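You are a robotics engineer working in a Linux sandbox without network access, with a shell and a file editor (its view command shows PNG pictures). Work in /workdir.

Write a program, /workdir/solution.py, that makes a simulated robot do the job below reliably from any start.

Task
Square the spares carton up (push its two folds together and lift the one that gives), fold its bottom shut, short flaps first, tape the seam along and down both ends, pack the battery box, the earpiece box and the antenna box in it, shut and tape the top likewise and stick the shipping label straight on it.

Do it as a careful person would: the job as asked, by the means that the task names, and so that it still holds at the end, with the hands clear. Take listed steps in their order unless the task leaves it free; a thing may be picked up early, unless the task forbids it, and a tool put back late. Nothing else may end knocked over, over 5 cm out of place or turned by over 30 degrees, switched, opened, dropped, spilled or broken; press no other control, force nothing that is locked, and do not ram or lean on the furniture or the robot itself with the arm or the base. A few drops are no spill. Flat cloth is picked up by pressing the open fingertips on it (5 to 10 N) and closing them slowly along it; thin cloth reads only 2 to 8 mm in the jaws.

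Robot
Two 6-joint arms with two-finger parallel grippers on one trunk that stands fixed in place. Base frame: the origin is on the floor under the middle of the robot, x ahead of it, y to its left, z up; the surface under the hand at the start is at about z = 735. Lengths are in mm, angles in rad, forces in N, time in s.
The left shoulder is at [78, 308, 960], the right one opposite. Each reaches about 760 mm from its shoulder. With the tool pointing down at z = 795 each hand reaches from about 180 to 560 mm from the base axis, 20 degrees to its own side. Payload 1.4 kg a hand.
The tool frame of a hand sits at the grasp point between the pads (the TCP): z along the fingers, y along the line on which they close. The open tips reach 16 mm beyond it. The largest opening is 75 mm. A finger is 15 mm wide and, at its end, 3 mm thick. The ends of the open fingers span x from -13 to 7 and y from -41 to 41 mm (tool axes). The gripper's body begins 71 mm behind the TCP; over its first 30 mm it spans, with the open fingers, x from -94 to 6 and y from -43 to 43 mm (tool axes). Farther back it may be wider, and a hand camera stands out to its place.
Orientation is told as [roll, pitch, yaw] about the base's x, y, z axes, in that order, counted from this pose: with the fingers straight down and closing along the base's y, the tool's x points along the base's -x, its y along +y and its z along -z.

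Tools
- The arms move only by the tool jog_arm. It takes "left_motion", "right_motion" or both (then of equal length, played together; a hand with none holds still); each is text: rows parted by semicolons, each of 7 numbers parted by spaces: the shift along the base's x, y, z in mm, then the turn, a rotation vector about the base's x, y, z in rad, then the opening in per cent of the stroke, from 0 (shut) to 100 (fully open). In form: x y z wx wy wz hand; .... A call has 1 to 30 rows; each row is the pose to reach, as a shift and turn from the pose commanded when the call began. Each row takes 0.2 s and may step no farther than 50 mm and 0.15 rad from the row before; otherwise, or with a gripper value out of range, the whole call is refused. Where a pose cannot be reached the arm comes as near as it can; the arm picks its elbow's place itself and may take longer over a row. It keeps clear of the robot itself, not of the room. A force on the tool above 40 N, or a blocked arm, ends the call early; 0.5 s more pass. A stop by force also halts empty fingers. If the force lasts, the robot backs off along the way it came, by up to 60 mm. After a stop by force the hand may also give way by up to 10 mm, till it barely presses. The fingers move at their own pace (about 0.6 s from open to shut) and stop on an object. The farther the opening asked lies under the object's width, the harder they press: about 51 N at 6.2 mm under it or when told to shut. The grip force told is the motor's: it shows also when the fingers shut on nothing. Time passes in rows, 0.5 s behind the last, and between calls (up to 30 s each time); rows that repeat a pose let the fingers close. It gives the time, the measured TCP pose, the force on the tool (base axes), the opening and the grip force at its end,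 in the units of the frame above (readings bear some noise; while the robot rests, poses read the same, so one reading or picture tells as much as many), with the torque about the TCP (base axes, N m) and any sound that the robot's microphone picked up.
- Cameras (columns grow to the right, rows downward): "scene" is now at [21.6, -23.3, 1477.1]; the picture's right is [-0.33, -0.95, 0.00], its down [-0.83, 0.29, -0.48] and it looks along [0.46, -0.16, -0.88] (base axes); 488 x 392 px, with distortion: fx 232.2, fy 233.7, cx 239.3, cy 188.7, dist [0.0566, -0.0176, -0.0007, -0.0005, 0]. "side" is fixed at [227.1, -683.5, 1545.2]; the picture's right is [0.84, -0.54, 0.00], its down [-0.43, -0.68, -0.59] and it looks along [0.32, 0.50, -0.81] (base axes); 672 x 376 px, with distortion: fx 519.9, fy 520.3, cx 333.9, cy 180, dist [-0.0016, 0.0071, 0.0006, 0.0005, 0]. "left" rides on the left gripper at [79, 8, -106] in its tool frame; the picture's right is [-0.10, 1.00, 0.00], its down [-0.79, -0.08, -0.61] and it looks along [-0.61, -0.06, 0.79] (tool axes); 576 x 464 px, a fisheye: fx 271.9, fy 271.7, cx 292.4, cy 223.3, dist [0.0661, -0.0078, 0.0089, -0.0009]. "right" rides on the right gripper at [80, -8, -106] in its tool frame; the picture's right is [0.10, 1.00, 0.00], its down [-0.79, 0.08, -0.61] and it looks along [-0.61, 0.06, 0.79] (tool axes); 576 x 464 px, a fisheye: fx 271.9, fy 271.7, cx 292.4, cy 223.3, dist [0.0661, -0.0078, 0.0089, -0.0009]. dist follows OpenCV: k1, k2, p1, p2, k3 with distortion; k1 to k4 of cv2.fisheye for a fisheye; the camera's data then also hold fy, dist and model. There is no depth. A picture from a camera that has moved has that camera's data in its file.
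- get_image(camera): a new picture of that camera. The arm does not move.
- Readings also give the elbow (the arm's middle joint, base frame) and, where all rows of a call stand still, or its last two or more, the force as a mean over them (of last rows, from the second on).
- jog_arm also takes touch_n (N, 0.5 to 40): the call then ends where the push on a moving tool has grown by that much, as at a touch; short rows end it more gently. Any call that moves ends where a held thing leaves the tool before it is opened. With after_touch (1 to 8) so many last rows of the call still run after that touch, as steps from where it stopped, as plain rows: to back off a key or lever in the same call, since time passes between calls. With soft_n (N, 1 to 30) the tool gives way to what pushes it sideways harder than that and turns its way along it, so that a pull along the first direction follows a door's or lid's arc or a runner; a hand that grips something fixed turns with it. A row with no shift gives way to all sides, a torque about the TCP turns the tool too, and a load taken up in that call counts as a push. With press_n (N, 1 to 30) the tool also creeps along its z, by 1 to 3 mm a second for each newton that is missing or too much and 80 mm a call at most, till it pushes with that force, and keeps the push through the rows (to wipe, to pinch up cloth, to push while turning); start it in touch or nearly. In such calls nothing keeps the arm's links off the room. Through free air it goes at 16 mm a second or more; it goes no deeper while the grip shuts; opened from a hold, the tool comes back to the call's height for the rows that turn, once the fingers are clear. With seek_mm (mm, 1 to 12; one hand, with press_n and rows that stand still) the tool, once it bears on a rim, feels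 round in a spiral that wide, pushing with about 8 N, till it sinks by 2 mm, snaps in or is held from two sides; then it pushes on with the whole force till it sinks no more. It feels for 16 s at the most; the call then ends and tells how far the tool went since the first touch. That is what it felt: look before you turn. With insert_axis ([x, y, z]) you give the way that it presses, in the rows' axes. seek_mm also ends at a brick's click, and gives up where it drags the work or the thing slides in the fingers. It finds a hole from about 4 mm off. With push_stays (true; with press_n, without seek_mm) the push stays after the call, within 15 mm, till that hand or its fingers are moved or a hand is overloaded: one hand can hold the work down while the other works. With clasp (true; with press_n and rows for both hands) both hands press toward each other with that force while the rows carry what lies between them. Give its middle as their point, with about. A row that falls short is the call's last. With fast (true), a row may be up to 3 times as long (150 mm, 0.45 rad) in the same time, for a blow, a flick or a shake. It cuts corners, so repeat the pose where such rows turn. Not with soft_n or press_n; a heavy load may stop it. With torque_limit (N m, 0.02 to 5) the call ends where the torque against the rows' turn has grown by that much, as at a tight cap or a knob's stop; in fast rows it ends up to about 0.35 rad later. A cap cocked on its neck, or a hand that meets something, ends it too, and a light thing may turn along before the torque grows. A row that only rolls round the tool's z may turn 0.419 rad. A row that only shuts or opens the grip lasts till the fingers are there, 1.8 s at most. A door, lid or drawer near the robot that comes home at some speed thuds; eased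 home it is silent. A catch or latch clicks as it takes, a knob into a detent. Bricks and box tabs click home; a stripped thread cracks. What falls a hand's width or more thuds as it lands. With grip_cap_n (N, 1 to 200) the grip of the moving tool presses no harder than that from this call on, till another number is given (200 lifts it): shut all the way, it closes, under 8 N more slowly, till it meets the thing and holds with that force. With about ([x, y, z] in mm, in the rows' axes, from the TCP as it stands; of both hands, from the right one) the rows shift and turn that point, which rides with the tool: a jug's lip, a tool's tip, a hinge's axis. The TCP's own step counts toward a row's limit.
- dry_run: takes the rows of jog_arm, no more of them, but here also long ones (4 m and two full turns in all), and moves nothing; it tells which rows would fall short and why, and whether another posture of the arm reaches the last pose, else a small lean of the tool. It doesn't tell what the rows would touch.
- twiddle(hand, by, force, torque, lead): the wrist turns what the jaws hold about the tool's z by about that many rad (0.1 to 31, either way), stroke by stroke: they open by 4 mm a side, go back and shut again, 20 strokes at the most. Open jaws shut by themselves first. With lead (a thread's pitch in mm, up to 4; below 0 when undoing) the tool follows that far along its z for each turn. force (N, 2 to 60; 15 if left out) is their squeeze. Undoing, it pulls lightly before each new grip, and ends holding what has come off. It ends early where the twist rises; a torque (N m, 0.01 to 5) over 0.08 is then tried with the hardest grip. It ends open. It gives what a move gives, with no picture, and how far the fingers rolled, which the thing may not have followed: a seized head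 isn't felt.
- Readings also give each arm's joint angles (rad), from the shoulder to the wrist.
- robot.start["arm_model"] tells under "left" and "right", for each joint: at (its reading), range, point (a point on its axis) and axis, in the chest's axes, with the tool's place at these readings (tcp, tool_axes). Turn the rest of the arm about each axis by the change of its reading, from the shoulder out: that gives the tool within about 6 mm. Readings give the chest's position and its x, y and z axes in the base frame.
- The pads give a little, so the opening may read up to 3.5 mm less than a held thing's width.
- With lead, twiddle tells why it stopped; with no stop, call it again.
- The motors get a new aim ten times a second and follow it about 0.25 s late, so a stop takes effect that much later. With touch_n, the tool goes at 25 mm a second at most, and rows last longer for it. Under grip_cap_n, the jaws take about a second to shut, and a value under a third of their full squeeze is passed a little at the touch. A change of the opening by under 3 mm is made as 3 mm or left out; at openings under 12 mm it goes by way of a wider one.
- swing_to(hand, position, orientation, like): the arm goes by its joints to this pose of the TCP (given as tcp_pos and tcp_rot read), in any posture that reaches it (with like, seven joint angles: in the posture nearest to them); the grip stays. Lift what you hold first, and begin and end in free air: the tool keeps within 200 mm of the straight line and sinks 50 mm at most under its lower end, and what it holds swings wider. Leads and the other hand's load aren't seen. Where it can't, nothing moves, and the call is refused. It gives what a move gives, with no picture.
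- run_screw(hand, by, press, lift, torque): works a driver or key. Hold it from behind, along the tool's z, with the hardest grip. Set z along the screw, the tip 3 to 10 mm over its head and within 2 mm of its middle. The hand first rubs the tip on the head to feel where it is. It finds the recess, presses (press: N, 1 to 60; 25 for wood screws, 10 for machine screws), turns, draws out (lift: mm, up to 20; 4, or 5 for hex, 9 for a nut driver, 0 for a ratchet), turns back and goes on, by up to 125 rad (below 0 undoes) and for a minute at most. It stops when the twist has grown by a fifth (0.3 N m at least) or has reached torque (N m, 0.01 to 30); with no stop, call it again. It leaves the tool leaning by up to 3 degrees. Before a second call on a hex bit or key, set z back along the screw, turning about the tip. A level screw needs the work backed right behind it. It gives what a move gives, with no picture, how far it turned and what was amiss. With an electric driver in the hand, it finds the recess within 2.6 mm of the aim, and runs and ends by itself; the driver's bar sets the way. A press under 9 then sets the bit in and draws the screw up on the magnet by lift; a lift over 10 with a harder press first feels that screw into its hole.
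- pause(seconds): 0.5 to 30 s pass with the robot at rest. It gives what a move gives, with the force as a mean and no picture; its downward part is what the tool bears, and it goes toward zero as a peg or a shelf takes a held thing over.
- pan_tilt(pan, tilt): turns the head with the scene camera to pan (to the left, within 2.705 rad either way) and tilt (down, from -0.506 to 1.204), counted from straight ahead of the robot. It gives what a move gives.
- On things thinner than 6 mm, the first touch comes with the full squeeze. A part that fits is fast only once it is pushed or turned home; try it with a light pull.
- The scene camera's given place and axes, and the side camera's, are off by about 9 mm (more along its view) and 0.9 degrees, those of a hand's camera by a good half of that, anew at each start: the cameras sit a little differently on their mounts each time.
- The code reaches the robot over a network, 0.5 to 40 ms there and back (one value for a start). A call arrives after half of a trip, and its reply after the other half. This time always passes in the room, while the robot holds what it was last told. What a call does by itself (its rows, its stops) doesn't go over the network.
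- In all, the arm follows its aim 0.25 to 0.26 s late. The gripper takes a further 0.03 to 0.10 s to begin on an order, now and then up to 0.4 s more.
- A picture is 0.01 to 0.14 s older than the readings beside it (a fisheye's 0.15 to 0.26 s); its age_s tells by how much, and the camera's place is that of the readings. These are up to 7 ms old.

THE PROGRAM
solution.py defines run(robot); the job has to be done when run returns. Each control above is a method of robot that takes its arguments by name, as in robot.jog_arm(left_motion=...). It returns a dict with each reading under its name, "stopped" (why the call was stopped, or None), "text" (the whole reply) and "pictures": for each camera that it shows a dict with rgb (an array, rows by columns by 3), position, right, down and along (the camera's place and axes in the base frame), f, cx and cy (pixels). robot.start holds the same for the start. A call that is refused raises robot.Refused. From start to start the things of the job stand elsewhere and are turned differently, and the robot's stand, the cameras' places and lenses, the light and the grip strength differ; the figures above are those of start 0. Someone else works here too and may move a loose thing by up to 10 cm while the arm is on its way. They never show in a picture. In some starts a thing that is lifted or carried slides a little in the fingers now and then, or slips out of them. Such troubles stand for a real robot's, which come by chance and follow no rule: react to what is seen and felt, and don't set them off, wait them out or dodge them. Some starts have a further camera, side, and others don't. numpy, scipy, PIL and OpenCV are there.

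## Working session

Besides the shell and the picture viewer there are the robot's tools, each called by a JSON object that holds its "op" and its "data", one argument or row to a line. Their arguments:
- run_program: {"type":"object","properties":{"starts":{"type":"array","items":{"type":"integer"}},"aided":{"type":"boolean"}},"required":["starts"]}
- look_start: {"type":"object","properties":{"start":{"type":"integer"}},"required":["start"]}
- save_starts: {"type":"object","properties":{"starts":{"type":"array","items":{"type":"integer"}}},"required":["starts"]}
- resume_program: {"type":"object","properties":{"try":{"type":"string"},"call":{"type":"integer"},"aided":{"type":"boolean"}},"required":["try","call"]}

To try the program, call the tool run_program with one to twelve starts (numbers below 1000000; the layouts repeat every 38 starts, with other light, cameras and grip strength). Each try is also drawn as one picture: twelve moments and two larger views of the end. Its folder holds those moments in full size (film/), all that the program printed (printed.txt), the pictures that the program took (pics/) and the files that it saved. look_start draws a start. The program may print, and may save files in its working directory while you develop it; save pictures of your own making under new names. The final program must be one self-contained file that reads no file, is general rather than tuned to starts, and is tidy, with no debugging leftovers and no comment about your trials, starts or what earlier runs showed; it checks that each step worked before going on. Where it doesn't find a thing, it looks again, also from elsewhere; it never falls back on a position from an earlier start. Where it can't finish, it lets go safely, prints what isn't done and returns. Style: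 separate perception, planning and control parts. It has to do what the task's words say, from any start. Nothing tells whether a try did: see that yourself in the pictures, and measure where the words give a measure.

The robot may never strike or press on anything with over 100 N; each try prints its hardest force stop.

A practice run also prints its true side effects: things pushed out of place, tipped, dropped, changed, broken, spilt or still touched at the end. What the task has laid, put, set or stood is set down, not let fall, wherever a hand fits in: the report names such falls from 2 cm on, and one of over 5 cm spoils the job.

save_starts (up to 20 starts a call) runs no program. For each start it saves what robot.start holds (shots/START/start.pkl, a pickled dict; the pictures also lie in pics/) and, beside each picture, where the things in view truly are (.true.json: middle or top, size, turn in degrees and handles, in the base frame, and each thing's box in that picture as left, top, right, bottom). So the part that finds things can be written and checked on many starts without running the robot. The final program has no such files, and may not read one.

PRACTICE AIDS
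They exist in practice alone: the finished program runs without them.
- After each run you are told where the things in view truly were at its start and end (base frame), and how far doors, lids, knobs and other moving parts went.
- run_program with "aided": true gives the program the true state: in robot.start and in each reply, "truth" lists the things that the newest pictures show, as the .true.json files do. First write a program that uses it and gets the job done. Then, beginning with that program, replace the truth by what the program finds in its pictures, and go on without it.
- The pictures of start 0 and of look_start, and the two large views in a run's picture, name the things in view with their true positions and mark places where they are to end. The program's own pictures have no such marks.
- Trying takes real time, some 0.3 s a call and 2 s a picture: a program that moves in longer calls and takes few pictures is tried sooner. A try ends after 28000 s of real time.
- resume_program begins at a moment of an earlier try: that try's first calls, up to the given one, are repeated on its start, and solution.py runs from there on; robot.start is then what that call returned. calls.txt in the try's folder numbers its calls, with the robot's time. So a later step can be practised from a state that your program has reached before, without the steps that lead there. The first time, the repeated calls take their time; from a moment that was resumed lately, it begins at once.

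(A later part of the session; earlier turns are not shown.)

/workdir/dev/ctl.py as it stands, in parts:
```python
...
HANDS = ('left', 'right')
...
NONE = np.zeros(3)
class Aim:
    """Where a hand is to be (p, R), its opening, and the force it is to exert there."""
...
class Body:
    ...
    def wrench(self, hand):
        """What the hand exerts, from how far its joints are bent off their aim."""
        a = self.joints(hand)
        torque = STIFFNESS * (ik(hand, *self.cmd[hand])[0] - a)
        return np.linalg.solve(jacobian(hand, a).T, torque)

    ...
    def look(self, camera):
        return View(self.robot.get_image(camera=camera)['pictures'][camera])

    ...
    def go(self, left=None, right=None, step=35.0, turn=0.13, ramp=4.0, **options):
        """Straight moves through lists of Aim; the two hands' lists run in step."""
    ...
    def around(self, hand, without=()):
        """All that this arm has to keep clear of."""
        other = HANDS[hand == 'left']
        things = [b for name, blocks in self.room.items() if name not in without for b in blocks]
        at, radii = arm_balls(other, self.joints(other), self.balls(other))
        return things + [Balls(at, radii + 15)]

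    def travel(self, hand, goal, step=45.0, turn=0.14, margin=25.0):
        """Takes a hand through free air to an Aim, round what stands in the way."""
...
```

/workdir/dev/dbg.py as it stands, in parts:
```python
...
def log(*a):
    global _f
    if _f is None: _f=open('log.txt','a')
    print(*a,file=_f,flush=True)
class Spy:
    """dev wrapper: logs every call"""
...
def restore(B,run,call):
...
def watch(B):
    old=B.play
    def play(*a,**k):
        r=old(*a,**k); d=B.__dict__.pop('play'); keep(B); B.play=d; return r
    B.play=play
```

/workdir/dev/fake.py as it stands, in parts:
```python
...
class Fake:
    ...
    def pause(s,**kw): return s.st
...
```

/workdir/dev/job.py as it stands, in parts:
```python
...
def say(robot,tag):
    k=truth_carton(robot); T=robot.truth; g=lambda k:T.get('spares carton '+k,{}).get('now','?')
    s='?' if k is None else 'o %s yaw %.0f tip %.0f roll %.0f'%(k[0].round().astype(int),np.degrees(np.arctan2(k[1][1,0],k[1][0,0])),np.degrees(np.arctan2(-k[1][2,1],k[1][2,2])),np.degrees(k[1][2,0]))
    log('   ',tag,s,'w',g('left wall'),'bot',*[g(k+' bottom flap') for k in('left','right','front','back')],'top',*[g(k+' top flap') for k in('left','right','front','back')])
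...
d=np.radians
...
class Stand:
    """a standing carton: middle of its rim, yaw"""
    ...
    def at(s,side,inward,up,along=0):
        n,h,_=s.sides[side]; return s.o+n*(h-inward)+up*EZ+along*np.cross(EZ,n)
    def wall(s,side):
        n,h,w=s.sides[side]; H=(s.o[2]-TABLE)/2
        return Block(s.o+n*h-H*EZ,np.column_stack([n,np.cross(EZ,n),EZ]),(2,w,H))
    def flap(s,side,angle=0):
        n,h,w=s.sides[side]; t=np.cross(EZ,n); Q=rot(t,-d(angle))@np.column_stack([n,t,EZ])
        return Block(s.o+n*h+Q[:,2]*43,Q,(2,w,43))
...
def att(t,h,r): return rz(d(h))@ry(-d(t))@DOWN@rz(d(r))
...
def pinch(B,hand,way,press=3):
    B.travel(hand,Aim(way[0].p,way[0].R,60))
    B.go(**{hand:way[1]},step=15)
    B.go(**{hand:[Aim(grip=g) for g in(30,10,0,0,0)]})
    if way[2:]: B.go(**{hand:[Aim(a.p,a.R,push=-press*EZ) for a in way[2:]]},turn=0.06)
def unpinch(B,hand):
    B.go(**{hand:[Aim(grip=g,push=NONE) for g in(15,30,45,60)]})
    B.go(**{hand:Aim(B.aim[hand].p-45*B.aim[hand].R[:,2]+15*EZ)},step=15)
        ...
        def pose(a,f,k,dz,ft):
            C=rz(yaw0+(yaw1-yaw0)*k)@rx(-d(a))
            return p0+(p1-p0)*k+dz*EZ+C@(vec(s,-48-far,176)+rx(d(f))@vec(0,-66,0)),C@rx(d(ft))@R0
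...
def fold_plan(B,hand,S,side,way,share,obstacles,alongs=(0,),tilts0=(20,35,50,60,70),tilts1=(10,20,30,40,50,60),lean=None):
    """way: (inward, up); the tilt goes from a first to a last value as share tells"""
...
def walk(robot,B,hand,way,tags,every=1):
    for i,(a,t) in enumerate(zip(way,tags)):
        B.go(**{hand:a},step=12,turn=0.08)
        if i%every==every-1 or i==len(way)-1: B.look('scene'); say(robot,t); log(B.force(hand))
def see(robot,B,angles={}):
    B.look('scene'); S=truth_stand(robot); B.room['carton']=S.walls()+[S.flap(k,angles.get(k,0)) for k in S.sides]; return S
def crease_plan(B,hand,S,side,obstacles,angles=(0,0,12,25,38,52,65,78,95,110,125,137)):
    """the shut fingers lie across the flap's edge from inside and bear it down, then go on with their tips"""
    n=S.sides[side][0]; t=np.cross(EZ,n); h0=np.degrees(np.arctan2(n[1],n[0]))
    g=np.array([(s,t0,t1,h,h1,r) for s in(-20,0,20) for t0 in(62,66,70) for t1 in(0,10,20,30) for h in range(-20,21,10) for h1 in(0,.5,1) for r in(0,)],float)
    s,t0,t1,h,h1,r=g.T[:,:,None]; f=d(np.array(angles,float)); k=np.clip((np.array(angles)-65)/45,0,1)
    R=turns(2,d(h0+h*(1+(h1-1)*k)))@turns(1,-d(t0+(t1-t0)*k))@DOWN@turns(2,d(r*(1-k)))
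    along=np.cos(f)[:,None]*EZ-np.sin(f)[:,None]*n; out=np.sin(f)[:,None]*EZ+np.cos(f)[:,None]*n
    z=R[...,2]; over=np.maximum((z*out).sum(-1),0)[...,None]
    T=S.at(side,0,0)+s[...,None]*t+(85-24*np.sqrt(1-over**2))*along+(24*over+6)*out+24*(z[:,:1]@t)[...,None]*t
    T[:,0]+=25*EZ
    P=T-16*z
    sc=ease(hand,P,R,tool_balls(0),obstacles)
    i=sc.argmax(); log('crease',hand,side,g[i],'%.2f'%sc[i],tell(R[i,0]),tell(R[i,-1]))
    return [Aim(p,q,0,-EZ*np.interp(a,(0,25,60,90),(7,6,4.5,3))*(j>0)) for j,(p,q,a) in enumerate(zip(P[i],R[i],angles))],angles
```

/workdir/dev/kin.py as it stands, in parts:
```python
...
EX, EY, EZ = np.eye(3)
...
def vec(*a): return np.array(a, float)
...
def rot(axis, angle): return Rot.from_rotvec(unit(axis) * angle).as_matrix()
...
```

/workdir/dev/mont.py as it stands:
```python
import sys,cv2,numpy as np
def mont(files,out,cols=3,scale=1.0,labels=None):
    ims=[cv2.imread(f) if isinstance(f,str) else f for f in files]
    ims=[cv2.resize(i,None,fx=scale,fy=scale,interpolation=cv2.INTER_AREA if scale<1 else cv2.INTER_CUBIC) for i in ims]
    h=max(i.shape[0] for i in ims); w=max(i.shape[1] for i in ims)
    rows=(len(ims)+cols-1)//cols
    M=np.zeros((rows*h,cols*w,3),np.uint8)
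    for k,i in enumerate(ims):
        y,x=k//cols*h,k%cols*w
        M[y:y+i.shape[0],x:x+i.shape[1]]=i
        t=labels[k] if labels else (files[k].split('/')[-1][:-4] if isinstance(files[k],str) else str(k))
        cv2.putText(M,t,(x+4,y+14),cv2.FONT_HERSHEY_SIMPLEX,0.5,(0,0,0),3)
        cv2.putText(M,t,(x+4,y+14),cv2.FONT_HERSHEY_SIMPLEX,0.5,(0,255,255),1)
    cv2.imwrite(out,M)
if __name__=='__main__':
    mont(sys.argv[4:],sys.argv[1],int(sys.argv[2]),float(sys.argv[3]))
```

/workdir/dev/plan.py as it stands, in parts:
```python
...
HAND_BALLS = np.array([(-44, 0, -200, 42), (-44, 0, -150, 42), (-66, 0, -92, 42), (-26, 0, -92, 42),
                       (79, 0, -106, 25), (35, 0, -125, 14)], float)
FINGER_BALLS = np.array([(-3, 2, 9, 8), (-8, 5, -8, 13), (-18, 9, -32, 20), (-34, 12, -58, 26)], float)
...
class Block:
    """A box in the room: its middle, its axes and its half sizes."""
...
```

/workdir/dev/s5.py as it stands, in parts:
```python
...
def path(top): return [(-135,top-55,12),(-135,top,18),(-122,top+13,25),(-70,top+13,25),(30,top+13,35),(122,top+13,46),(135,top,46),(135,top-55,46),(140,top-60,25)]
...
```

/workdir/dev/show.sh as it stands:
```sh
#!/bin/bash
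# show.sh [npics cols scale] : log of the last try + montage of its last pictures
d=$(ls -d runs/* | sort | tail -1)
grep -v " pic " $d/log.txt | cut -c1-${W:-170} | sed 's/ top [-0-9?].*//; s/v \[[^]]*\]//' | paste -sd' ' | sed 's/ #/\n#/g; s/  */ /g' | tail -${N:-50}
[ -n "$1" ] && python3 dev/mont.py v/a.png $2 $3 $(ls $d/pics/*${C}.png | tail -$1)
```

{"op": "resume_program", "data": {
  "try": "035_start14",
  "call": 60,
  "aided": true
}}

```text
start 14: the program ran to its end; ended at 173 s after 65 calls; force stops 0; side effects: ship carton left bottom is still touched; ship carton back bottom is still touched; ship carton front bottom is still touched; picture: runs/039_start14/film.png
truly, at the start (base frame, mm): spares carton middle [450.0, -95.0, 737.0], turned -90.0 degrees; battery box middle [361.0, 78.0, 749.0], turned -26.0 degrees; spares carton inside top [405.0, -95.0, 823.0], turned -90.0 degrees; earpiece box middle [301.0, 179.0, 751.0], turned 46.0 degrees; antenna box middle [401.0, 253.0, 748.0], turned -83.0 degrees; shipping label middle [600.0, 150.0, 810.0], turned -90.0 degrees; spares carton front bottom flap middle [356.0, -95.0, 737.0], turned to 0.0 degrees (shut 90.0, open 0.0); spares carton left bottom flap middle [360.0, -60.0, 744.0], turned to 0.0 degrees (shut 90.0, open 0.0); spares carton back bottom flap middle [356.0, -265.0, 747.0], turned to 0.0 degrees (shut 90.0, open 0.0); spares carton left wall middle [450.0, -60.0, 744.0], turned to 2.0 degrees (shut 90.0, open 0.0); spares carton right bottom flap middle [360.0, -300.0, 740.0], turned to -0.0 degrees (shut 90.0, open 0.0); spares carton back wall middle [450.0, -265.0, 747.0], turned to 178.0 degrees (shut 90.0, open 0.0); spares carton right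 wall middle [450.0, -300.0, 740.0], turned to 2.0 degrees (shut 90.0, open 0.0); label feeder middle [626.0, 150.0, 772.0], turned -90.0 degrees; spares carton left top flap middle [540.0, -60.0, 744.0], turned to 0.0 degrees (shut 90.0, open 0.0); spares carton front top flap middle [544.0, -95.0, 737.0], turned to 0.0 degrees (shut 90.0, open 0.0)
truly, at the end (base frame, mm): spares carton middle [393.0, -220.0, 875.0], turned -37.0 degrees; battery box middle [359.0, 92.0, 749.0], turned -17.0 degrees; spares carton inside top [446.0, -151.0, 920.0], turned -37.0 degrees; earpiece box middle [301.0, 179.0, 751.0], turned 46.0 degrees; antenna box middle [401.0, 253.0, 748.0], turned -83.0 degrees; shipping label middle [600.0, 150.0, 810.0], turned -90.0 degrees; spares carton back bottom flap middle [500.0, -88.0, 969.0], turned to 4.9 degrees (shut 90.0, open 0.0); spares carton front bottom flap middle [399.0, -216.0, 968.0], turned to 8.7 degrees (shut 90.0, open 0.0); spares carton back wall middle [500.0, -83.0, 875.0], turned to 91.5 degrees (shut 90.0, open 0.0); spares carton right bottom flap middle [512.0, -199.0, 928.0], turned to 78.8 degrees (shut 90.0, open 0.0); spares carton right wall middle [544.0, -224.0, 871.0], turned to 88.5 degrees (shut 90.0, open 0.0); spares carton left bottom flap middle [352.0, -81.0, 969.0], turned to 2.0 degrees (shut 90.0, open 0.0); spares carton left wall middle [349.0, -78.0, 879.0], turned to 88.5 degrees (shut 90.0, open 0.0); spares carton back top flap middle [498.0, -80.0, 782.0], turned to -1.5 degrees (shut 90.0, open 0.0); spares carton front top flap middle [392.0, -215.0, 782.0], turned to 4.8 degrees (shut 90.0, open 0.0); spares carton right top flap middle [541.0, -222.0, 781.0], turned to -0.0 degrees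 (shut 90.0, open 0.0)
truly, parts that move: spares carton front bottom flap turns from 90 (shut) to 0 (open) degrees: 0 at the start, 0 to 8.7 on the way, 8.7 at the end; spares carton left bottom flap turns from 90 (shut) to 0 (open) degrees: 0 at the start, 0 to 2.2 on the way, 2 at the end; spares carton back bottom flap turns from 90 (shut) to 0 (open) degrees: 0 at the start, -2.4 to 6.8 on the way, 4.9 at the end; spares carton left wall turns from 90 (shut) to 0 (open) degrees: 2 at the start, 2 to 88.9 on the way, 88.5 at the end; spares carton right bottom flap turns from 90 (shut) to 0 (open) degrees: -0 at the start, -1.6 to 131.1 on the way, 78.8 at the end; spares carton back wall turns from 90 (shut) to 0 (open) degrees: 178 at the start, 91.1 to 178 on the way, 91.5 at the end; spares carton right wall turns from 90 (shut) to 0 (open) degrees: 2 at the start, 2 to 88.9 on the way, 88.5 at the end; spares carton left top flap turns from 90 (shut) to 0 (open) degrees: 0 at the start, 0 to 1.3 on the way, 1.2 at the end
```

```bash
cd /workdir; W=190 C=side N=100 dev/show.sh 2 2 0.9 | sed 's/ tip 90 roll -\?0//'
```

```text
restore err 0.3000000000000007
#62 t105 L [ 334 252 1020] F[3 0 1] w0.0 crease right s+ [ 0. 66. 30. 20. 0.5 0. ] 0.75 (t66 h-15 r0) (t30 h-25 r0)
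#63 t110 R [ 560 -198 1022] F[-3 -2 0] w0.0 
#64 t111 R [ 565 -199 1013] F[ 2 0 10] w0.0 0 o [ 454 -120 873] yaw -35 tip 90 roll -1 w 86.6 bot 0.0 -1.6 0.3 1.1 [ 1.2 0.3 -8.7]
#66 t112 R [ 554 -190 1013] F[ 0 -2 8] w0.0 12 o [ 452 -118 871] yaw -35 w 86.6 bot 0.0 4.7 0.3 1.1 [-1.2 0.9 -7.6]
#68 t113 R [ 542 -179 1011] F[ 3 -1 8] w0.0 25 o [ 452 -119 871] yaw -35 w 86.6 bot 0.0 15.3 0.3 1.1 [-2.2 1. -6.9]
#70 t114 R [ 524 -167 1001] F[3 2 9] w0.0 38 o [ 452 -119 871] yaw -35 w 86.6 bot 0.0 32.4 0.3 0.5 [ 0.6 0.4 -7.3]
#72 t115 R [ 507 -153 980] F[0 1 6] w0.0 52 o [ 452 -119 872] yaw -35 w 86.7 bot 0.0 52.8 0.3 -0.7 [ 1.7 -0.7 -6.4]
#74 t116 R [ 498 -148 961] F[1 0 4] w0.0 65 o [ 452 -119 871] yaw -36 w 87.1 bot 0.0 67.3 0.3 -1.2 [ 0.6 -0.3 -4.7]
#76 t118 R [ 501 -147 960] F[-2 -1 5] w0.0 78 o [ 452 -119 871] yaw -36 w 87.1 bot 0.0 68.1 0.3 -1.2 [-1.1 0.4 -5.7]
#78 t119 R [ 499 -146 940] F[-2 1 4] w0.0 95 o [ 451 -118 871] yaw -36 w 87.8 bot 0.0 89.6 0.3 -1.2 [-0.6 0.5 -4.6]
#80 t120 R [ 504 -148 924] F[-5 -3 1] w0.0 110 o [ 451 -118 871] yaw -36 w 87.8 bot 0.0 105.8 0.3 -1.2 [-0.7 0.6 -4. ]
#82 t121 R [ 507 -150 911] F[ 0 -1 4] w0.0 125 o [ 451 -118 871] yaw -36 w 87.8 bot 0.0 118.9 0.3 -1.2 [ 0.2 0.6 -4.8]
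#84 t122 R [ 510 -154 900] F[-3 0 5] w0.0 137 o [ 451 -118 871] yaw -36 w 87.8 bot 0.0 131.1 0.3 -1.2 [ 0.9 0.4 -5.2]
#86 t131 pause {'seconds': 8} 
#88 t134 R [ 560 -196 1023] F[0 2 1] w0.0 free o [ 451 -118 871] yaw -36 w 87.8 bot 0.0 78.7 0.3 -1.2 pinch right l- (70, 30, -1) 0.74 (t30 h-36 r0)
#90 t138 R [ 457 -229 1031] F[6 2 3] w45.3 
#91 t139 R [ 457 -229 988] F[6 2 3] w45.3 
#92 t141 R [ 457 -228 988] F[0 0 0] w2.5 
#93 t142 R [ 457 -229 987] F[4 2 3] w2.5 pinched o [ 446 -123 872] yaw -34 w 87.7 bot 0.0 78.6 3.8 -1.3 fold left s- [ 0. 50. 20. -60. -30.] 0.67
#95 t144 L [ 315 -26 1052] F[-3 4 -3] w0.0 
#96 t145 L [322 -32 995] F[0 0 3] w0.0 (-22, 62) o [ 446 -123 872] yaw -34 w 87.7 bot 0.0 78.6 3.7 -1.3 [ 0.3 -0.7 -0.6]
#98 t147 L [344 -48 980] F[-5 4 -2] w0.0 (22, 62) o [ 452 -130 872] yaw -36 w 87.5 bot 2.1 78.6 3.7 -1.3 [ 2.4 -1.6 0.3]
#100 t148 L [356 -55 972] F[-9 10 6] w0.0 (50, 38) o [ 466 -146 873] yaw -39 tip 90 roll 1 w 87.4 bot 2.1 78.6 3.7 -1.6 [ 4.9 -6. -8.5]
#102 t150 L [361 -58 975] F[-12 13 14] w0.0 (63, 0) o [ 474 -156 874] yaw -40 tip 90 roll 1 w 87.3 bot 2.2 78.6 3.8 -2.4 [ 6.4 -8.8 -18.4]
#104 t151 L [361 -58 975] F[-11 14 21] w0.0 (58, -25) o [ 476 -156 873] yaw -40 tip 90 roll 1 w 87.3 bot 2.2 78.6 3.9 -2.4 [ 6.4 -9.5 -24.6]
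#106 t152 L [358 -58 958] F[-8 11 25] w0.0 (45, -45) o [ 476 -156 872] yaw -40 w 87.3 bot 2.1 78.6 4.2 -2.4 [ 6.1 -9.9 -25.9]
#108 t160 pause {'seconds': 8} 
#110 t163 L [ 379 -72 1057] F[ 0 0 -1] w0.0 free o [ 467 -137 875] yaw -38 tip 90 roll -2 w 87.4 bot 1.4 78.6 4.2 -2.1 fold left l+ [ 0. 70. 50. -60. -60.] 1.65
#112 t165 L [ 531 -32 1051] F[ 6 -2 0] w0.0 
#113 t167 L [528 -37 995] F[-3 1 2] w0.0 (-22, 62) o [ 466 -137 875] yaw -38 tip 90 roll -2 w 87.4 bot 1.4 78.6 4.2 -2.0 [ 0.7 -1.4 -0.7]
#115 t168 L [519 -51 989] F[3 0 1] w0.0 (0, 62) o [ 466 -137 875] yaw -38 tip 90 roll -2 w 87.7 bot 1.4 78.6 4.3 0.4 [ 0.1 -1.3 -0.1]
#117 t169 L [516 -57 988] F[3 2 1] w0.0 (15, 62) o [ 462 -138 875] yaw -37 tip 90 roll -2 w 88.1 bot 1.4 78.7 4.8 2.4 [-0.5 -2.6 -0.2]
#119 t170 L [512 -64 988] F[-1 5 -2] w0.0 (30, 58) o [ 458 -141 875] yaw -37 tip 90 roll -2 w 88.5 bot 1.4 78.7 6.1 4.4 [-1.6 -3.3 -0.7]
#121 t171 L [510 -77 983] F[4 4 1] w0.0 (50, 38) o [ 451 -146 875] yaw -37 tip 90 roll -2 w 88.9 bot 1.4 78.8 7.6 6.8 [-1.5 -5.7 -2.5]
#123 t173 L [511 -84 964] F[-5 12 2] w0.0 (63, 2) o [ 446 -151 875] yaw -37 tip 90 roll -2 w 88.5 bot 2.0 78.8 8.7 5.1 [-0.8 -7.8 -5.4]
```

```bash
cd /workdir
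cat > dev/t1.py <<'E'
import os; os.chdir('/tmp/w')
import job
from job import *
table=[Block((700, 0, 700), np.eye(3), (500, 1200, 35))]
for rim in(920,836):
 for x,y,yaw in((450,-120,-35),(450,-200,-35),(450,-120,-50),(450,-120,-65),(450,-40,-65),(450,-120,-90),(450,-40,-90),(400,-80,-75),(500,-80,-75)):
  S=Stand(x,y,rim,d(yaw)); out=[]
  for side in('s+','s-'):
   for hand in HANDS:
    job.log=lambda *a:out.append('%s%s %s'%(hand[0],side,a[4]))
    crease_plan(None,hand,S,side,table+[b for k in S.sides if k!=side for b in(S.flap(k),S.wall(k))])
  print(rim,x,y,yaw,*out)
E
time python3 dev/t1.py
```

```text
920 450 -120 -35 ls+ -1.25 rs+ 0.75 ls- -1.00 rs- -0.94
920 450 -200 -35 ls+ -2.66 rs+ 0.78 ls- -1.00 rs- -1.33
920 450 -120 -50 ls+ -1.35 rs+ 0.75 ls- -1.00 rs- 0.40
920 450 -120 -65 ls+ -1.19 rs+ 0.72 ls- -1.00 rs- 0.72
920 450 -40 -65 ls+ 0.24 rs+ 0.67 ls- -2.89 rs- 0.70
920 450 -120 -90 ls+ -0.86 rs+ -0.53 ls- -3.32 rs- 0.75
920 450 -40 -90 ls+ 0.43 rs+ -1.84 ls- -2.19 rs- 0.72
920 400 -80 -75 ls+ 0.45 rs+ 0.24 ls- -2.81 rs- 0.76
920 500 -80 -75 ls+ -1.17 rs+ 0.41 ls- -3.89 rs- 0.65
836 450 -120 -35 ls+ -0.79 rs+ 0.78 ls- -1.00 rs- -0.33
836 450 -200 -35 ls+ -2.24 rs+ 0.78 ls- -1.00 rs- -0.94
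836 450 -120 -50 ls+ -0.89 rs+ 0.76 ls- -1.00 rs- 0.66
836 450 -120 -65 ls+ -0.72 rs+ 0.73 ls- -1.00 rs- 0.73
836 450 -40 -65 ls+ 0.60 rs+ 0.71 ls- -2.54 rs- 0.74
836 450 -120 -90 ls+ -0.38 rs+ 0.10 ls- -2.91 rs- 0.78
836 450 -40 -90 ls+ 0.66 rs+ -0.86 ls- -1.83 rs- 0.75
836 400 -80 -75 ls+ 0.67 rs+ 0.57 ls- -2.45 rs- 0.77
836 500 -80 -75 ls+ -0.70 rs+ 0.69 ls- -3.51 rs- 0.72
real	0m2.164s
user	0m2.210s
sys	0m0.133s
```

```bash
cd /workdir; cat >> dev/job.py <<'E'
def grip_long(B,S,s=-70,tilt=55):
    """left hand pinches the far long flap near the near-left end"""
    R=S.R@att(tilt,0,0); p=S.at('l+',0,66)+s*S.a
    return [Aim(p+45*EZ,R),Aim(p,R)]
def move_stand(B,hand,S,S2,push=0):
    a=B.aim[hand]; Q=S2.R@S.R.T
    B.go(**{hand:Aim(S2.o+Q@(a.p-S.o),Q@a.R,push=push*EZ)},step=10,turn=0.04)
def short_flap(robot,B,S,side,down,hold=8,verbose=False):
    W,tags=crease_plan(B,'right',S,side,B.around('right',['carton'])+[b for k in S.sides if k!=side for b in(S.flap(k,80*(k in down)),S.wall(k))],angles=(0,0,12,25,38,52,65,78,95,110,125,140,152))
    B.travel('right',W[0])
    if verbose: walk(robot,B,'right',W[1:],tags[1:],2)
    else: B.go(right=W[1:],step=8,turn=0.06)
    robot.pause(seconds=hold)
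    B.go(right=[Aim(w.p,w.R,push=NONE) for w in W[-2:6:-1]]+[Aim(W[0].p,W[0].R)],step=25)
E
cat > solution.py <<'E'
import sys
sys.path.insert(0,'/workdir/dev')
from job import *
def run(robot):
    robot=Spy(robot); B=Body(robot); restore(B,'039',88); watch(B)
    A={'s+':80}; S=see(robot,B,A)
    B.travel('right',Aim(vec(420,-380,1020),att(35,0,0),0))
    pinch(B,'left',grip_long(B,S)); S=see(robot,B,A); say(robot,'pinched')
    move_stand(B,'left',S,Stand(450,-120,920,d(-58)),0.6); S=see(robot,B,A); say(robot,'turned')
    unpinch(B,'left'); S=see(robot,B,A); say(robot,'free')
    B.travel('left',Aim(vec(330,250,1020),att(30,-20,0),0))
    short_flap(robot,B,S,'s-',['s+'],verbose=True)
    A={'s+':80,'s-':80}; S=see(robot,B,A); say(robot,'free')
    B.travel('right',Aim(vec(420,-380,1020),att(35,0,0),0))
    pinch(B,'left',grip_long(B,S)); S=see(robot,B,A); say(robot,'pinched')
    move_stand(B,'left',S,Stand(465,-125,920,d(-37)),0.6); B.go(left=Aim(push=-2*EZ)); S=see(robot,B,A); say(robot,'turned')
    way=[(-30,120),(-22,62),(0,62),(15,62),(30,58),(50,38),(63,2)]
    W=fold_plan(B,'right',S,'l-',way,(0,0,0,0,.2,.5,1),B.around('right',['carton'])+[S.flap('l+')],alongs=(20,40,60),lean=lambda k:(k[:,-1]+0.8)*3)
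    B.travel('right',W[0]); walk(robot,B,'right',W[1:],way[1:])
    B.look('side')
E
python3 dev/fake.py 039 88; grep -E "^(pinch|fold|crease)" /tmp/fk/log.txt
```

```text
crease right s- [ 20.  62.   0. -20.   0.   0.] -0.89 (t62 h124 r0) (t0 h0 r-144)Traceback (most recent call last):
  File "/workdir/dev/fake.py", line 44, in <module>
    runpy.run_path('/workdir/solution.py')['run'](Fake(st)); print('fake ok')
    ~~~~~~~~~~~~~~~~~~~~~~~~~~~~~~~~~~~~~~~~~~~~~^^^^^^^^^^
  File "/workdir/solution.py", line 12, in run
    short_flap(robot,B,S,'s-',['s+'],verbose=True)
    ~~~~~~~~~~^^^^^^^^^^^^^^^^^^^^^^^^^^^^^^^^^^^^
  File "/workdir/dev/job.py", line 160, in short_flap
    B.travel('right',W[0])
    ~~~~~~~~^^^^^^^^^^^^^^
  File "/workdir/dev/ctl.py", line 122, in travel
    self.command(hand, goal)
    ~~~~~~~~~~~~^^^^^^^^^^^^
  File "/workdir/dev/ctl.py", line 55, in command
    raise RuntimeError('%s out of reach %s %s %.2f' % (hand, aim.p, np.degrees(a), margin))
RuntimeError: right out of reach [ 332.   -54.1 1024.1] [  22.4   28.5  -18.8  101.3  -59.8 -113.9] -0.23
```

{"op": "resume_program", "data": {
  "try": "039_start14",
  "call": 88,
  "aided": true
}}

```text
start 14: the program crashed; ended at 163 s after 20 calls; force stops 0; side effects: ship carton left bottom is still touched; picture: runs/040_start14/film.png
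truly, at the start (base frame, mm): spares carton middle [450.0, -95.0, 737.0], turned -90.0 degrees; battery box middle [361.0, 78.0, 749.0], turned -26.0 degrees; spares carton inside top [405.0, -95.0, 823.0], turned -90.0 degrees; earpiece box middle [301.0, 179.0, 751.0], turned 46.0 degrees; antenna box middle [401.0, 253.0, 748.0], turned -83.0 degrees; shipping label middle [600.0, 150.0, 810.0], turned -90.0 degrees; spares carton front bottom flap middle [356.0, -95.0, 737.0], turned to 0.0 degrees (shut 90.0, open 0.0); spares carton left bottom flap middle [360.0, -60.0, 744.0], turned to 0.0 degrees (shut 90.0, open 0.0); spares carton back bottom flap middle [356.0, -265.0, 747.0], turned to 0.0 degrees (shut 90.0, open 0.0); spares carton left wall middle [450.0, -60.0, 744.0], turned to 2.0 degrees (shut 90.0, open 0.0); spares carton right bottom flap middle [360.0, -300.0, 740.0], turned to -0.0 degrees (shut 90.0, open 0.0); spares carton back wall middle [450.0, -265.0, 747.0], turned to 178.0 degrees (shut 90.0, open 0.0); spares carton right wall middle [450.0, -300.0, 740.0], turned to 2.0 degrees (shut 90.0, open 0.0); label feeder middle [626.0, 150.0, 772.0], turned -90.0 degrees; spares carton left top flap middle [540.0, -60.0, 744.0], turned to 0.0 degrees (shut 90.0, open 0.0); spares carton front top flap middle [544.0, -95.0, 737.0], turned to 0.0 degrees (shut 90.0, open 0.0)
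truly, at the end (base frame, mm): spares carton middle [383.0, -164.0, 871.0], turned -57.0 degrees; battery box middle [359.0, 92.0, 749.0], turned -17.0 degrees; spares carton inside top [456.0, -117.0, 916.0], turned -57.0 degrees; earpiece box middle [301.0, 179.0, 751.0], turned 46.0 degrees; antenna box middle [401.0, 253.0, 748.0], turned -83.0 degrees; shipping label middle [600.0, 150.0, 810.0], turned -90.0 degrees; spares carton left bottom flap middle [410.0, -48.0, 943.0], turned to 55.6 degrees (shut 90.0, open 0.0); spares carton back bottom flap middle [531.0, -76.0, 965.0], turned to 1.1 degrees (shut 90.0, open 0.0); spares carton front bottom flap middle [383.0, -164.0, 965.0], turned to 0.3 degrees (shut 90.0, open 0.0); spares carton left wall middle [392.0, -17.0, 871.0], turned to 88.0 degrees (shut 90.0, open 0.0); spares carton back wall middle [532.0, -75.0, 871.0], turned to 92.0 degrees (shut 90.0, open 0.0); spares carton right bottom flap middle [501.0, -186.0, 927.0], turned to 78.5 degrees (shut 90.0, open 0.0); spares carton left top flap middle [392.0, -18.0, 781.0], turned to 1.3 degrees (shut 90.0, open 0.0); spares carton right wall middle [523.0, -222.0, 871.0], turned to 88.0 degrees (shut 90.0, open 0.0); spares carton back top flap middle [529.0, -77.0, 778.0], turned to 4.1 degrees (shut 90.0, open 0.0); spares carton front top flap middle [383.0, -164.0, 778.0], turned to -0.3 degrees (shut 90.0, open 0.0)
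truly, parts that move: spares carton front bottom flap turns from 90 (shut) to 0 (open) degrees: 0 at the start, 0 to 0.3 on the way, 0.3 at the end; spares carton left bottom flap turns from 90 (shut) to 0 (open) degrees: 0 at the start, -2 to 55.6 on the way, 55.6 at the end; spares carton back bottom flap turns from 90 (shut) to 0 (open) degrees: 0 at the start, -1.2 to 1.1 on the way, 1.1 at the end; spares carton left wall turns from 90 (shut) to 0 (open) degrees: 2 at the start, 2 to 88.5 on the way, 88 at the end; spares carton right bottom flap turns from 90 (shut) to 0 (open) degrees: -0 at the start, -1.6 to 131.1 on the way, 78.5 at the end; spares carton back wall turns from 90 (shut) to 0 (open) degrees: 178 at the start, 91.5 to 178 on the way, 92 at the end; spares carton right wall turns from 90 (shut) to 0 (open) degrees: 2 at the start, 2 to 88.5 on the way, 88 at the end; spares carton left top flap turns from 90 (shut) to 0 (open) degrees: 0 at the start, 0 to 1.3 on the way, 1.3 at the end
Traceback (most recent call last):
  File "solution.py", line 12, in run
    short_flap(robot,B,S,'s-',['s+'],verbose=True)
    ~~~~~~~~~~^^^^^^^^^^^^^^^^^^^^^^^^^^^^^^^^^^^^
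  File "/workdir/dev/job.py", line 161, in short_flap
    if verbose: walk(robot,B,'right',W[1:],tags[1:],2)
                ~~~~^^^^^^^^^^^^^^^^^^^^^^^^^^^^^^^^^^
  File "/workdir/dev/job.py", line 133, in walk
    B.go(**{hand:a},step=12,turn=0.08)
    ~~~~^^^^^^^^^^^^^^^^^^^^^^^^^^^^^^
  File "/workdir/dev/ctl.py", line 106, in go
    return self.play(rows, **options)
           ~~~~~~~~~^^^^^^^^^^^^^^^^^
  File "/workdir/dev/dbg.py", line 57, in play
    r=old(*a,**k); d=B.__dict__.pop('play'); keep(B); B.play=d; return r
  File "/workdir/dev/ctl.py", line 68, in play
    goal = {h: self.command(h, now[h]) for h in aims}
               ~~~~~~~~~~~~^^^^^^^^^^^
  File "/workdir/dev/ctl.py", line 55, in command
    raise RuntimeError('%s out of reach %s %s %.2f' % (hand, aim.p, np.degrees(a), margin))
RuntimeError: right out of reach [424.9 -75.9 958.7] [  14.6   41.1  -24.7   88.1  -61.  -106.5] -0.00
```

```bash
cd /workdir; W=190 C=side N=100 dev/show.sh 1 1 1.2 | sed 's/ tip 90 roll -\?0//'
```

```text
restore err 0.3000000000000682
#90 t138 R [ 420 -380 1017] F[ 4 -1 2] w0.0 
#91 t141 L [ 446 -5 1034] F[-5 4 -4] w45.3 
#92 t142 L [446 -8 988] F[ 4 -3 3] w45.3 
#93 t144 L [446 -7 987] F[-1 1 1] w2.8 pinched o [ 450 -120 872] yaw -36 w 87.9 bot 0.0 78.7 0.3 0.8
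#95 t147 L [488 -15 989] F[-2 1 -1] w2.8 turned o [ 453 -124 872] yaw -57 tip 89 roll -0 w 88.5 bot 0.0 78.6 0.3 1.1
#97 t149 L [487 -14 987] F[0 0 0] w45.3 
#98 t150 L [ 470 17 1025] F[0 0 0] w45.3 free o [ 454 -123 871] yaw -57 w 88.5 bot 0.0 78.5 0.3 1.1
#100 t154 L [ 330 250 1022] F[-2 -2 -2] w0.0 crease right s- [ 0. 62. 0. -10. 0. 0.] -0.01 (t62 h113 r0) (t0 h0 r-123)
#101 t158 R [ 383 -9 1027] F[-7 -1 -3] w0.0 
#102 t159 R [ 381 -6 1013] F[0 0 9] w0.0 
#103 t160 R [ 388 -18 1012] F[-3 0 9] w0.0 12 o [ 454 -122 871] yaw -57 w 88.5 bot 3.8 78.5 0.3 1.1 [ 0.5 -0.1 -8.8]
#105 t161 R [ 397 -32 1010] F[-4 1 8] w0.0 
#106 t162 R [ 408 -48 1002] F[-3 -1 8] w0.0 38 o [ 454 -122 871] yaw -57 w 88.5 bot 28.7 78.5 0.3 1.1 [ 0.6 0.1 -8.9]
#108 t163 R [423 -68 976] F[-4 -1 4] w0.0 ls: cannot access 'runs/040_start14/pics/*side.png': No such file or directory
Traceback (most recent call last):
  File "/workdir/dev/mont.py", line 16, in <module>
    mont(sys.argv[4:],sys.argv[1],int(sys.argv[2]),float(sys.argv[3]))
    ~~~~^^^^^^^^^^^^^^^^^^^^^^^^^^^^^^^^^^^^^^^^^^^^^^^^^^^^^^^^^^^^^^
  File "/workdir/dev/mont.py", line 5, in mont
    h=max(i.shape[0] for i in ims); w=max(i.shape[1] for i in ims)
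ValueError: max() iterable argument is empty
```

```bash
cd /workdir; sed -i 's/,angles=(0,0,12,25,38,52,65,78,95,110,125,140,152))/)/; s/110,125,137)):/110,125,141)):/' dev/job.py; sed -i 's/(79, 0, -106, 25)/(79, 0, -106, 20)/' dev/plan.py
python3 - <<'E'
s=open('/workdir/solution.py').read()
a=s.index("    B.travel('right',Aim(vec(420,-380"); b=s.index("    short_flap(")
s=s[:a]+s[b:]
s=s.replace("'039',88","'040',100")
open('/workdir/solution.py','w').write(s)
E
python3 dev/fake.py 040 100; grep -E "^(pinch|fold|crease)" /tmp/fk/log.txt
```

```text
crease right s- [  0.  62.   0. -10.   0.   0.] -0.01 (t62 h113 r0) (t0 h0 r-123)Traceback (most recent call last):
  File "/workdir/dev/fake.py", line 44, in <module>
    runpy.run_path('/workdir/solution.py')['run'](Fake(st)); print('fake ok')
    ~~~~~~~~~~~~~~~~~~~~~~~~~~~~~~~~~~~~~~~~~~~~~^^^^^^^^^^
  File "/workdir/solution.py", line 7, in run
    short_flap(robot,B,S,'s-',['s+'],verbose=True)
    ~~~~~~~~~~^^^^^^^^^^^^^^^^^^^^^^^^^^^^^^^^^^^^
  File "/workdir/dev/job.py", line 161, in short_flap
    if verbose: walk(robot,B,'right',W[1:],tags[1:],2)
                ~~~~^^^^^^^^^^^^^^^^^^^^^^^^^^^^^^^^^^
  File "/workdir/dev/job.py", line 133, in walk
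    B.go(**{hand:a},step=12,turn=0.08)
    ~~~~^^^^^^^^^^^^^^^^^^^^^^^^^^^^^^
  File "/workdir/dev/ctl.py", line 106, in go
    return self.play(rows, **options)
           ~~~~~~~~~^^^^^^^^^^^^^^^^^
  File "/workdir/dev/dbg.py", line 57, in play
    r=old(*a,**k); d=B.__dict__.pop('play'); keep(B); B.play=d; return r
  File "/workdir/dev/ctl.py", line 68, in play
    goal = {h: self.command(h, now[h]) for h in aims}
               ~~~~~~~~~~~~^^^^^^^^^^^
  File "/workdir/dev/ctl.py", line 55, in command
    raise RuntimeError('%s out of reach %s %s %.2f' % (hand, aim.p, np.degrees(a), margin))
RuntimeError: right out of reach [424.9 -75.9 958.7] [  14.6   41.1  -24.7   88.1  -61.  -106.5] -0.00
```

```bash
cd /workdir; sed -i 's/for t0 in(62,66,70)/for t0 in(58,62,66)/; s/k=np.clip((np.array(angles)-65)\/45,0,1)/k=np.clip((np.array(angles)-56)\/50,0,1)/; s/angles=(0,0,12,25,38,52,65,78,95/angles=(0,0,12,25,38,50,60,75,92/' dev/job.py;  python3 dev/fake.py 040 100; grep -E "^(pinch|fold|crease)" /tmp/fk/log.txt
```

```text
fake ok
crease right s- [  0.  58.  10. -20.   1.   0.] 0.39 (t58 h103 r0) (t10 h103 r0)
fold right l- [ 20.  50.  20. -15.  30.] 1.65
```

{"op": "resume_program", "data": {
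  "try": "040_start14",
  "call": 100,
  "aided": true
}}

```text
start 14: the program ran to its end; ended at 206 s after 44 calls; force stops 0; side effects: ship carton back bottom is still touched; ship carton front bottom is still touched; picture: runs/041_start14/film.png
truly, at the start (base frame, mm): spares carton middle [450.0, -95.0, 737.0], turned -90.0 degrees; battery box middle [361.0, 78.0, 749.0], turned -26.0 degrees; spares carton inside top [405.0, -95.0, 823.0], turned -90.0 degrees; earpiece box middle [301.0, 179.0, 751.0], turned 46.0 degrees; antenna box middle [401.0, 253.0, 748.0], turned -83.0 degrees; shipping label middle [600.0, 150.0, 810.0], turned -90.0 degrees; spares carton front bottom flap middle [356.0, -95.0, 737.0], turned to 0.0 degrees (shut 90.0, open 0.0); spares carton left bottom flap middle [360.0, -60.0, 744.0], turned to 0.0 degrees (shut 90.0, open 0.0); spares carton back bottom flap middle [356.0, -265.0, 747.0], turned to 0.0 degrees (shut 90.0, open 0.0); spares carton left wall middle [450.0, -60.0, 744.0], turned to 2.0 degrees (shut 90.0, open 0.0); spares carton right bottom flap middle [360.0, -300.0, 740.0], turned to -0.0 degrees (shut 90.0, open 0.0); spares carton back wall middle [450.0, -265.0, 747.0], turned to 178.0 degrees (shut 90.0, open 0.0); spares carton right wall middle [450.0, -300.0, 740.0], turned to 2.0 degrees (shut 90.0, open 0.0); label feeder middle [626.0, 150.0, 772.0], turned -90.0 degrees; spares carton left top flap middle [540.0, -60.0, 744.0], turned to 0.0 degrees (shut 90.0, open 0.0); spares carton front top flap middle [544.0, -95.0, 737.0], turned to 0.0 degrees (shut 90.0, open 0.0)
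truly, at the end (base frame, mm): spares carton middle [448.0, -171.0, 871.0], turned -32.0 degrees; battery box middle [359.0, 92.0, 749.0], turned -17.0 degrees; spares carton inside top [494.0, -97.0, 916.0], turned -32.0 degrees; earpiece box middle [301.0, 179.0, 751.0], turned 46.0 degrees; antenna box middle [401.0, 253.0, 748.0], turned -83.0 degrees; shipping label middle [600.0, 150.0, 810.0], turned -90.0 degrees; spares carton front bottom flap middle [454.0, -163.0, 964.0], turned to 12.7 degrees (shut 90.0, open 0.0); spares carton back bottom flap middle [538.0, -27.0, 965.0], turned to 5.0 degrees (shut 90.0, open 0.0); spares carton left bottom flap middle [427.0, -56.0, 926.0], turned to 79.2 degrees (shut 90.0, open 0.0); spares carton right bottom flap middle [562.0, -139.0, 927.0], turned to 78.6 degrees (shut 90.0, open 0.0); spares carton back wall middle [540.0, -24.0, 871.0], turned to 90.1 degrees (shut 90.0, open 0.0); spares carton left wall middle [391.0, -33.0, 871.0], turned to 89.9 degrees (shut 90.0, open 0.0); spares carton right wall middle [598.0, -161.0, 871.0], turned to 89.8 degrees (shut 90.0, open 0.0); spares carton front top flap middle [448.0, -172.0, 778.0], turned to -1.6 degrees (shut 90.0, open 0.0); spares carton right top flap middle [598.0, -162.0, 781.0], turned to -0.0 degrees (shut 90.0, open 0.0); spares carton back top flap middle [537.0, -28.0, 778.0], turned to 6.6 degrees (shut 90.0, open 0.0)
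truly, parts that move: spares carton front bottom flap turns from 90 (shut) to 0 (open) degrees: 0 at the start, 0 to 12.7 on the way, 12.7 at the end; spares carton left bottom flap turns from 90 (shut) to 0 (open) degrees: 0 at the start, -2.1 to 131.3 on the way, 79.2 at the end; spares carton back bottom flap turns from 90 (shut) to 0 (open) degrees: 0 at the start, -1.2 to 5 on the way, 5 at the end; spares carton left wall turns from 90 (shut) to 0 (open) degrees: 2 at the start, 2 to 89.9 on the way, 89.9 at the end; spares carton right bottom flap turns from 90 (shut) to 0 (open) degrees: -0 at the start, -0 to 78.7 on the way, 78.6 at the end; spares carton back wall turns from 90 (shut) to 0 (open) degrees: 178 at the start, 90.1 to 178 on the way, 90.1 at the end; spares carton right wall turns from 90 (shut) to 0 (open) degrees: 2 at the start, 2 to 89.8 on the way, 89.8 at the end; spares carton left top flap turns from 90 (shut) to 0 (open) degrees: 0 at the start, 0 to 1.3 on the way, 1.2 at the end
```

```bash
cd /workdir; W=190 C=side N=100 dev/show.sh 1 1 1.2 | sed 's/ tip 90 roll -\?0//'
```

```text
restore err 0.19999999999998863 crease right s- [ 0. 58. 10. -20. 1. 0.] 0.39 (t58 h103 r0) (t10 h103 r0)
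#102 t158 R [ 384 -9 1024] F[-5 -2 -2] w0.0 
#103 t159 R [ 382 -4 1015] F[ 1 -1 12] w0.0 
#104 t160 R [ 390 -16 1015] F[-3 1 9] w0.0 12 o [ 456 -122 871] yaw -57 w 88.5 bot 3.0 78.5 0.3 1.1 [ 0.3 -0.4 -9.6]
#106 t161 R [ 399 -30 1013] F[-5 0 8] w0.0 
#107 t162 R [ 410 -47 1004] F[-6 -1 8] w0.0 38 o [ 456 -122 871] yaw -57 w 88.5 bot 28.7 78.5 0.3 1.1 [ 0.8 0.7 -9.9]
#109 t163 R [421 -66 977] F[-1 0 5] w0.0 
#110 t164 R [421 -68 968] F[-2 0 4] w0.0 60 o [ 454 -122 871] yaw -57 w 88.5 bot 60.3 78.5 0.3 1.1 [ 0.3 -1. -5. ]
#112 t166 R [422 -70 956] F[-7 -1 1] w0.0 
#113 t167 R [423 -69 941] F[0 0 4] w0.0 92 o [ 454 -122 871] yaw -57 w 88.5 bot 89.8 78.5 0.3 1.1 [ 0.7 -1. -3.6]
#115 t168 R [421 -64 924] F[-5 -3 3] w0.0 
#116 t169 R [420 -61 911] F[ 0 -1 4] w0.0 125 o [ 454 -122 871] yaw -57 w 88.5 bot 117.7 78.5 0.3 1.1 [ 0.8 -0.7 -4.8]
#118 t170 R [418 -58 896] F[0 0 3] w0.0 141 o [ 454 -122 871] yaw -57 w 88.5 bot 131.3 78.5 0.3 1.1 [ 0.2 0.1 -4.5]
#120 t179 pause {'seconds': 8} 
#121 t182 R [ 386 -9 1021] F[6 1 2] w0.0 free o [ 454 -122 871] yaw -57 w 88.5 bot 78.8 78.5 0.3 1.1
#123 t187 R [ 422 -380 1019] F[2 0 1] w0.0 
#124 t190 L [ 489 -15 1032] F[-4 3 -1] w44.6 
#125 t191 L [490 -16 990] F[1 0 2] w44.6 
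#126 t193 L [489 -16 988] F[-1 1 0] w2.8 pinched o [ 454 -123 872] yaw -57 w 88.4 bot 78.8 78.5 0.3 1.5
#128 t196 L [464 -12 988] F[-4 6 -2] w2.8 
#129 t197 L [464 -11 988] F[ 3 -3 3] w2.8 turned o [ 466 -123 872] yaw -37 tip 90 roll 1 w 87.9 bot 78.8 78.5 0.3 1.5 fold right l- [20. 35. 20. 0. 30.] 1.65
#131 t199 R [ 402 -227 1054] F[4 0 1] w0.0 
#132 t201 R [ 407 -222 999] F[4 0 2] w0.0 (-22, 62) o [ 466 -123 872] yaw -37 w 87.9 bot 78.8 78.5 0.3 1.5 [ 0.6 0. -1.1]
#134 t202 R [ 420 -204 997] F[-2 -1 -2] w0.0 (0, 62) o [ 466 -123 872] yaw -37 w 87.9 bot 78.8 78.5 0.3 1.5 [-0. -0.1 -0.3]
#136 t203 R [ 427 -200 994] F[-2 -4 -1] w0.0 (15, 62) o [ 470 -120 872] yaw -36 w 88.0 bot 78.8 78.5 1.9 1.7 [ 0.1 1.3 -0.2]
#138 t204 R [ 435 -194 992] F[-3 -4 0] w0.0 (30, 58) o [ 476 -116 872] yaw -35 w 88.2 bot 78.8 78.5 3.1 2.3 [ 1. 2.4 -1.2]
#140 t205 R [ 448 -183 979] F[ 0 -2 5] w0.0 (50, 38) o [ 484 -109 872] yaw -33 w 89.2 bot 79.0 78.5 8.9 3.1 [ 2.2 3.7 -4. ]
#142 t206 R [ 455 -173 953] F[ 0 -4 7] w0.0 (63, 2) o [494 -97 871] yaw -32 w 89.9 bot 79.2 78.6 12.7 5.0 [ 3. 3.8 -7.5]
```

```bash
cd /workdir
cat > solution.py <<'E'
import sys
sys.path.insert(0,'/workdir/dev')
from job import *
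def run(robot):
    robot=Spy(robot); B=Body(robot); restore(B,'041',129); watch(B)
    A={'s+':80,'s-':80}; S=see(robot,B,A)
    a=B.aim['left']; n=S.sides['l+'][0]; t=np.cross(EZ,n); h=S.at('l+',0,4)
    B.point['left']=a.R.T@(h+t*((a.p-h)@t)-a.p)
    for f in(0,8,16,24,32,40,50):
        Q=rot(t,-d(f))
        B.go(left=Aim(h+Q@(a.p-h),Q@a.R,push=-7*EZ),turn=0.04); B.look('scene'); say(robot,f)
        w=B.wrench('left'); p=B.pose('left')[0]; log(w[:3],'M %.2f'%(-(w[3:]+np.cross(p-h,w[:3]))@t/1000))
    B.look('side')
E
python3 dev/fake.py 041 129
```

```text
fake ok
```

{"op": "resume_program", "data": {
  "try": "041_start14",
  "call": 129,
  "aided": true
}}

```text
start 14: the program ran to its end; ended at 206 s after 16 calls; force stops 0; side effects: ship carton back bottom is still touched; picture: runs/042_start14/film.png
truly, at the start (base frame, mm): spares carton middle [450.0, -95.0, 737.0], turned -90.0 degrees; battery box middle [361.0, 78.0, 749.0], turned -26.0 degrees; spares carton inside top [405.0, -95.0, 823.0], turned -90.0 degrees; earpiece box middle [301.0, 179.0, 751.0], turned 46.0 degrees; antenna box middle [401.0, 253.0, 748.0], turned -83.0 degrees; shipping label middle [600.0, 150.0, 810.0], turned -90.0 degrees; spares carton front bottom flap middle [356.0, -95.0, 737.0], turned to 0.0 degrees (shut 90.0, open 0.0); spares carton left bottom flap middle [360.0, -60.0, 744.0], turned to 0.0 degrees (shut 90.0, open 0.0); spares carton back bottom flap middle [356.0, -265.0, 747.0], turned to 0.0 degrees (shut 90.0, open 0.0); spares carton left wall middle [450.0, -60.0, 744.0], turned to 2.0 degrees (shut 90.0, open 0.0); spares carton right bottom flap middle [360.0, -300.0, 740.0], turned to -0.0 degrees (shut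 90.0, open 0.0); spares carton back wall middle [450.0, -265.0, 747.0], turned to 178.0 degrees (shut 90.0, open 0.0); spares carton right wall middle [450.0, -300.0, 740.0], turned to 2.0 degrees (shut 90.0, open 0.0); label feeder middle [626.0, 150.0, 772.0], turned -90.0 degrees; spares carton left top flap middle [540.0, -60.0, 744.0], turned to 0.0 degrees (shut 90.0, open 0.0); spares carton front top flap middle [544.0, -95.0, 737.0], turned to 0.0 degrees (shut 90.0, open 0.0)
truly, at the end (base frame, mm): spares carton middle [396.0, -233.0, 865.0], turned -38.0 degrees; battery box middle [359.0, 92.0, 749.0], turned -17.0 degrees; earpiece box middle [301.0, 179.0, 751.0], turned 46.0 degrees; antenna box middle [401.0, 253.0, 748.0], turned -83.0 degrees; shipping label middle [600.0, 150.0, 810.0], turned -90.0 degrees; spares carton back bottom flap middle [486.0, -118.0, 980.0], turned to 16.7 degrees (shut 90.0, open 0.0); spares carton left bottom flap middle [381.0, -123.0, 931.0], turned to 80.8 degrees (shut 90.0, open 0.0); spares carton back wall middle [502.0, -98.0, 891.0], turned to 90.1 degrees (shut 90.0, open 0.0); spares carton left wall middle [353.0, -90.0, 878.0], turned to 89.9 degrees (shut 90.0, open 0.0); spares carton front bottom flap middle [387.0, -244.0, 958.0], turned to 0.3 degrees (shut 90.0, open 0.0); spares carton right bottom flap middle [506.0, -221.0, 931.0], turned to 81.1 degrees (shut 90.0, open 0.0); spares carton left top flap middle [357.0, -77.0, 789.0], turned to -6.8 degrees (shut 90.0, open 0.0); spares carton back top flap middle [511.0, -87.0, 798.0], turned to -1.3 degrees (shut 90.0, open 0.0); spares carton right wall middle [545.0, -241.0, 878.0], turned to 89.9 degrees (shut 90.0, open 0.0); spares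 carton front top flap middle [411.0, -215.0, 775.0], turned to 14.1 degrees (shut 90.0, open 0.0); spares carton right top flap middle [552.0, -230.0, 789.0], turned to 2.1 degrees (shut 90.0, open 0.0)
truly, parts that move: spares carton front bottom flap turns from 90 (shut) to 0 (open) degrees: 0 at the start, 0 to 0.3 on the way, 0.3 at the end; spares carton left bottom flap turns from 90 (shut) to 0 (open) degrees: 0 at the start, -2.1 to 131.3 on the way, 80.8 at the end; spares carton back bottom flap turns from 90 (shut) to 0 (open) degrees: 0 at the start, 0 to 16.7 on the way, 16.7 at the end; spares carton left wall turns from 90 (shut) to 0 (open) degrees: 2 at the start, 2 to 89.9 on the way, 89.9 at the end; spares carton right bottom flap turns from 90 (shut) to 0 (open) degrees: -0 at the start, -0 to 81.1 on the way, 81.1 at the end; spares carton back wall turns from 90 (shut) to 0 (open) degrees: 178 at the start, 90.1 to 178 on the way, 90.1 at the end; spares carton right wall turns from 90 (shut) to 0 (open) degrees: 2 at the start, 2 to 89.9 on the way, 89.9 at the end; spares carton left top flap turns from 90 (shut) to 0 (open) degrees: 0 at the start, -6.8 to 1.3 on the way, -6.8 at the end
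```

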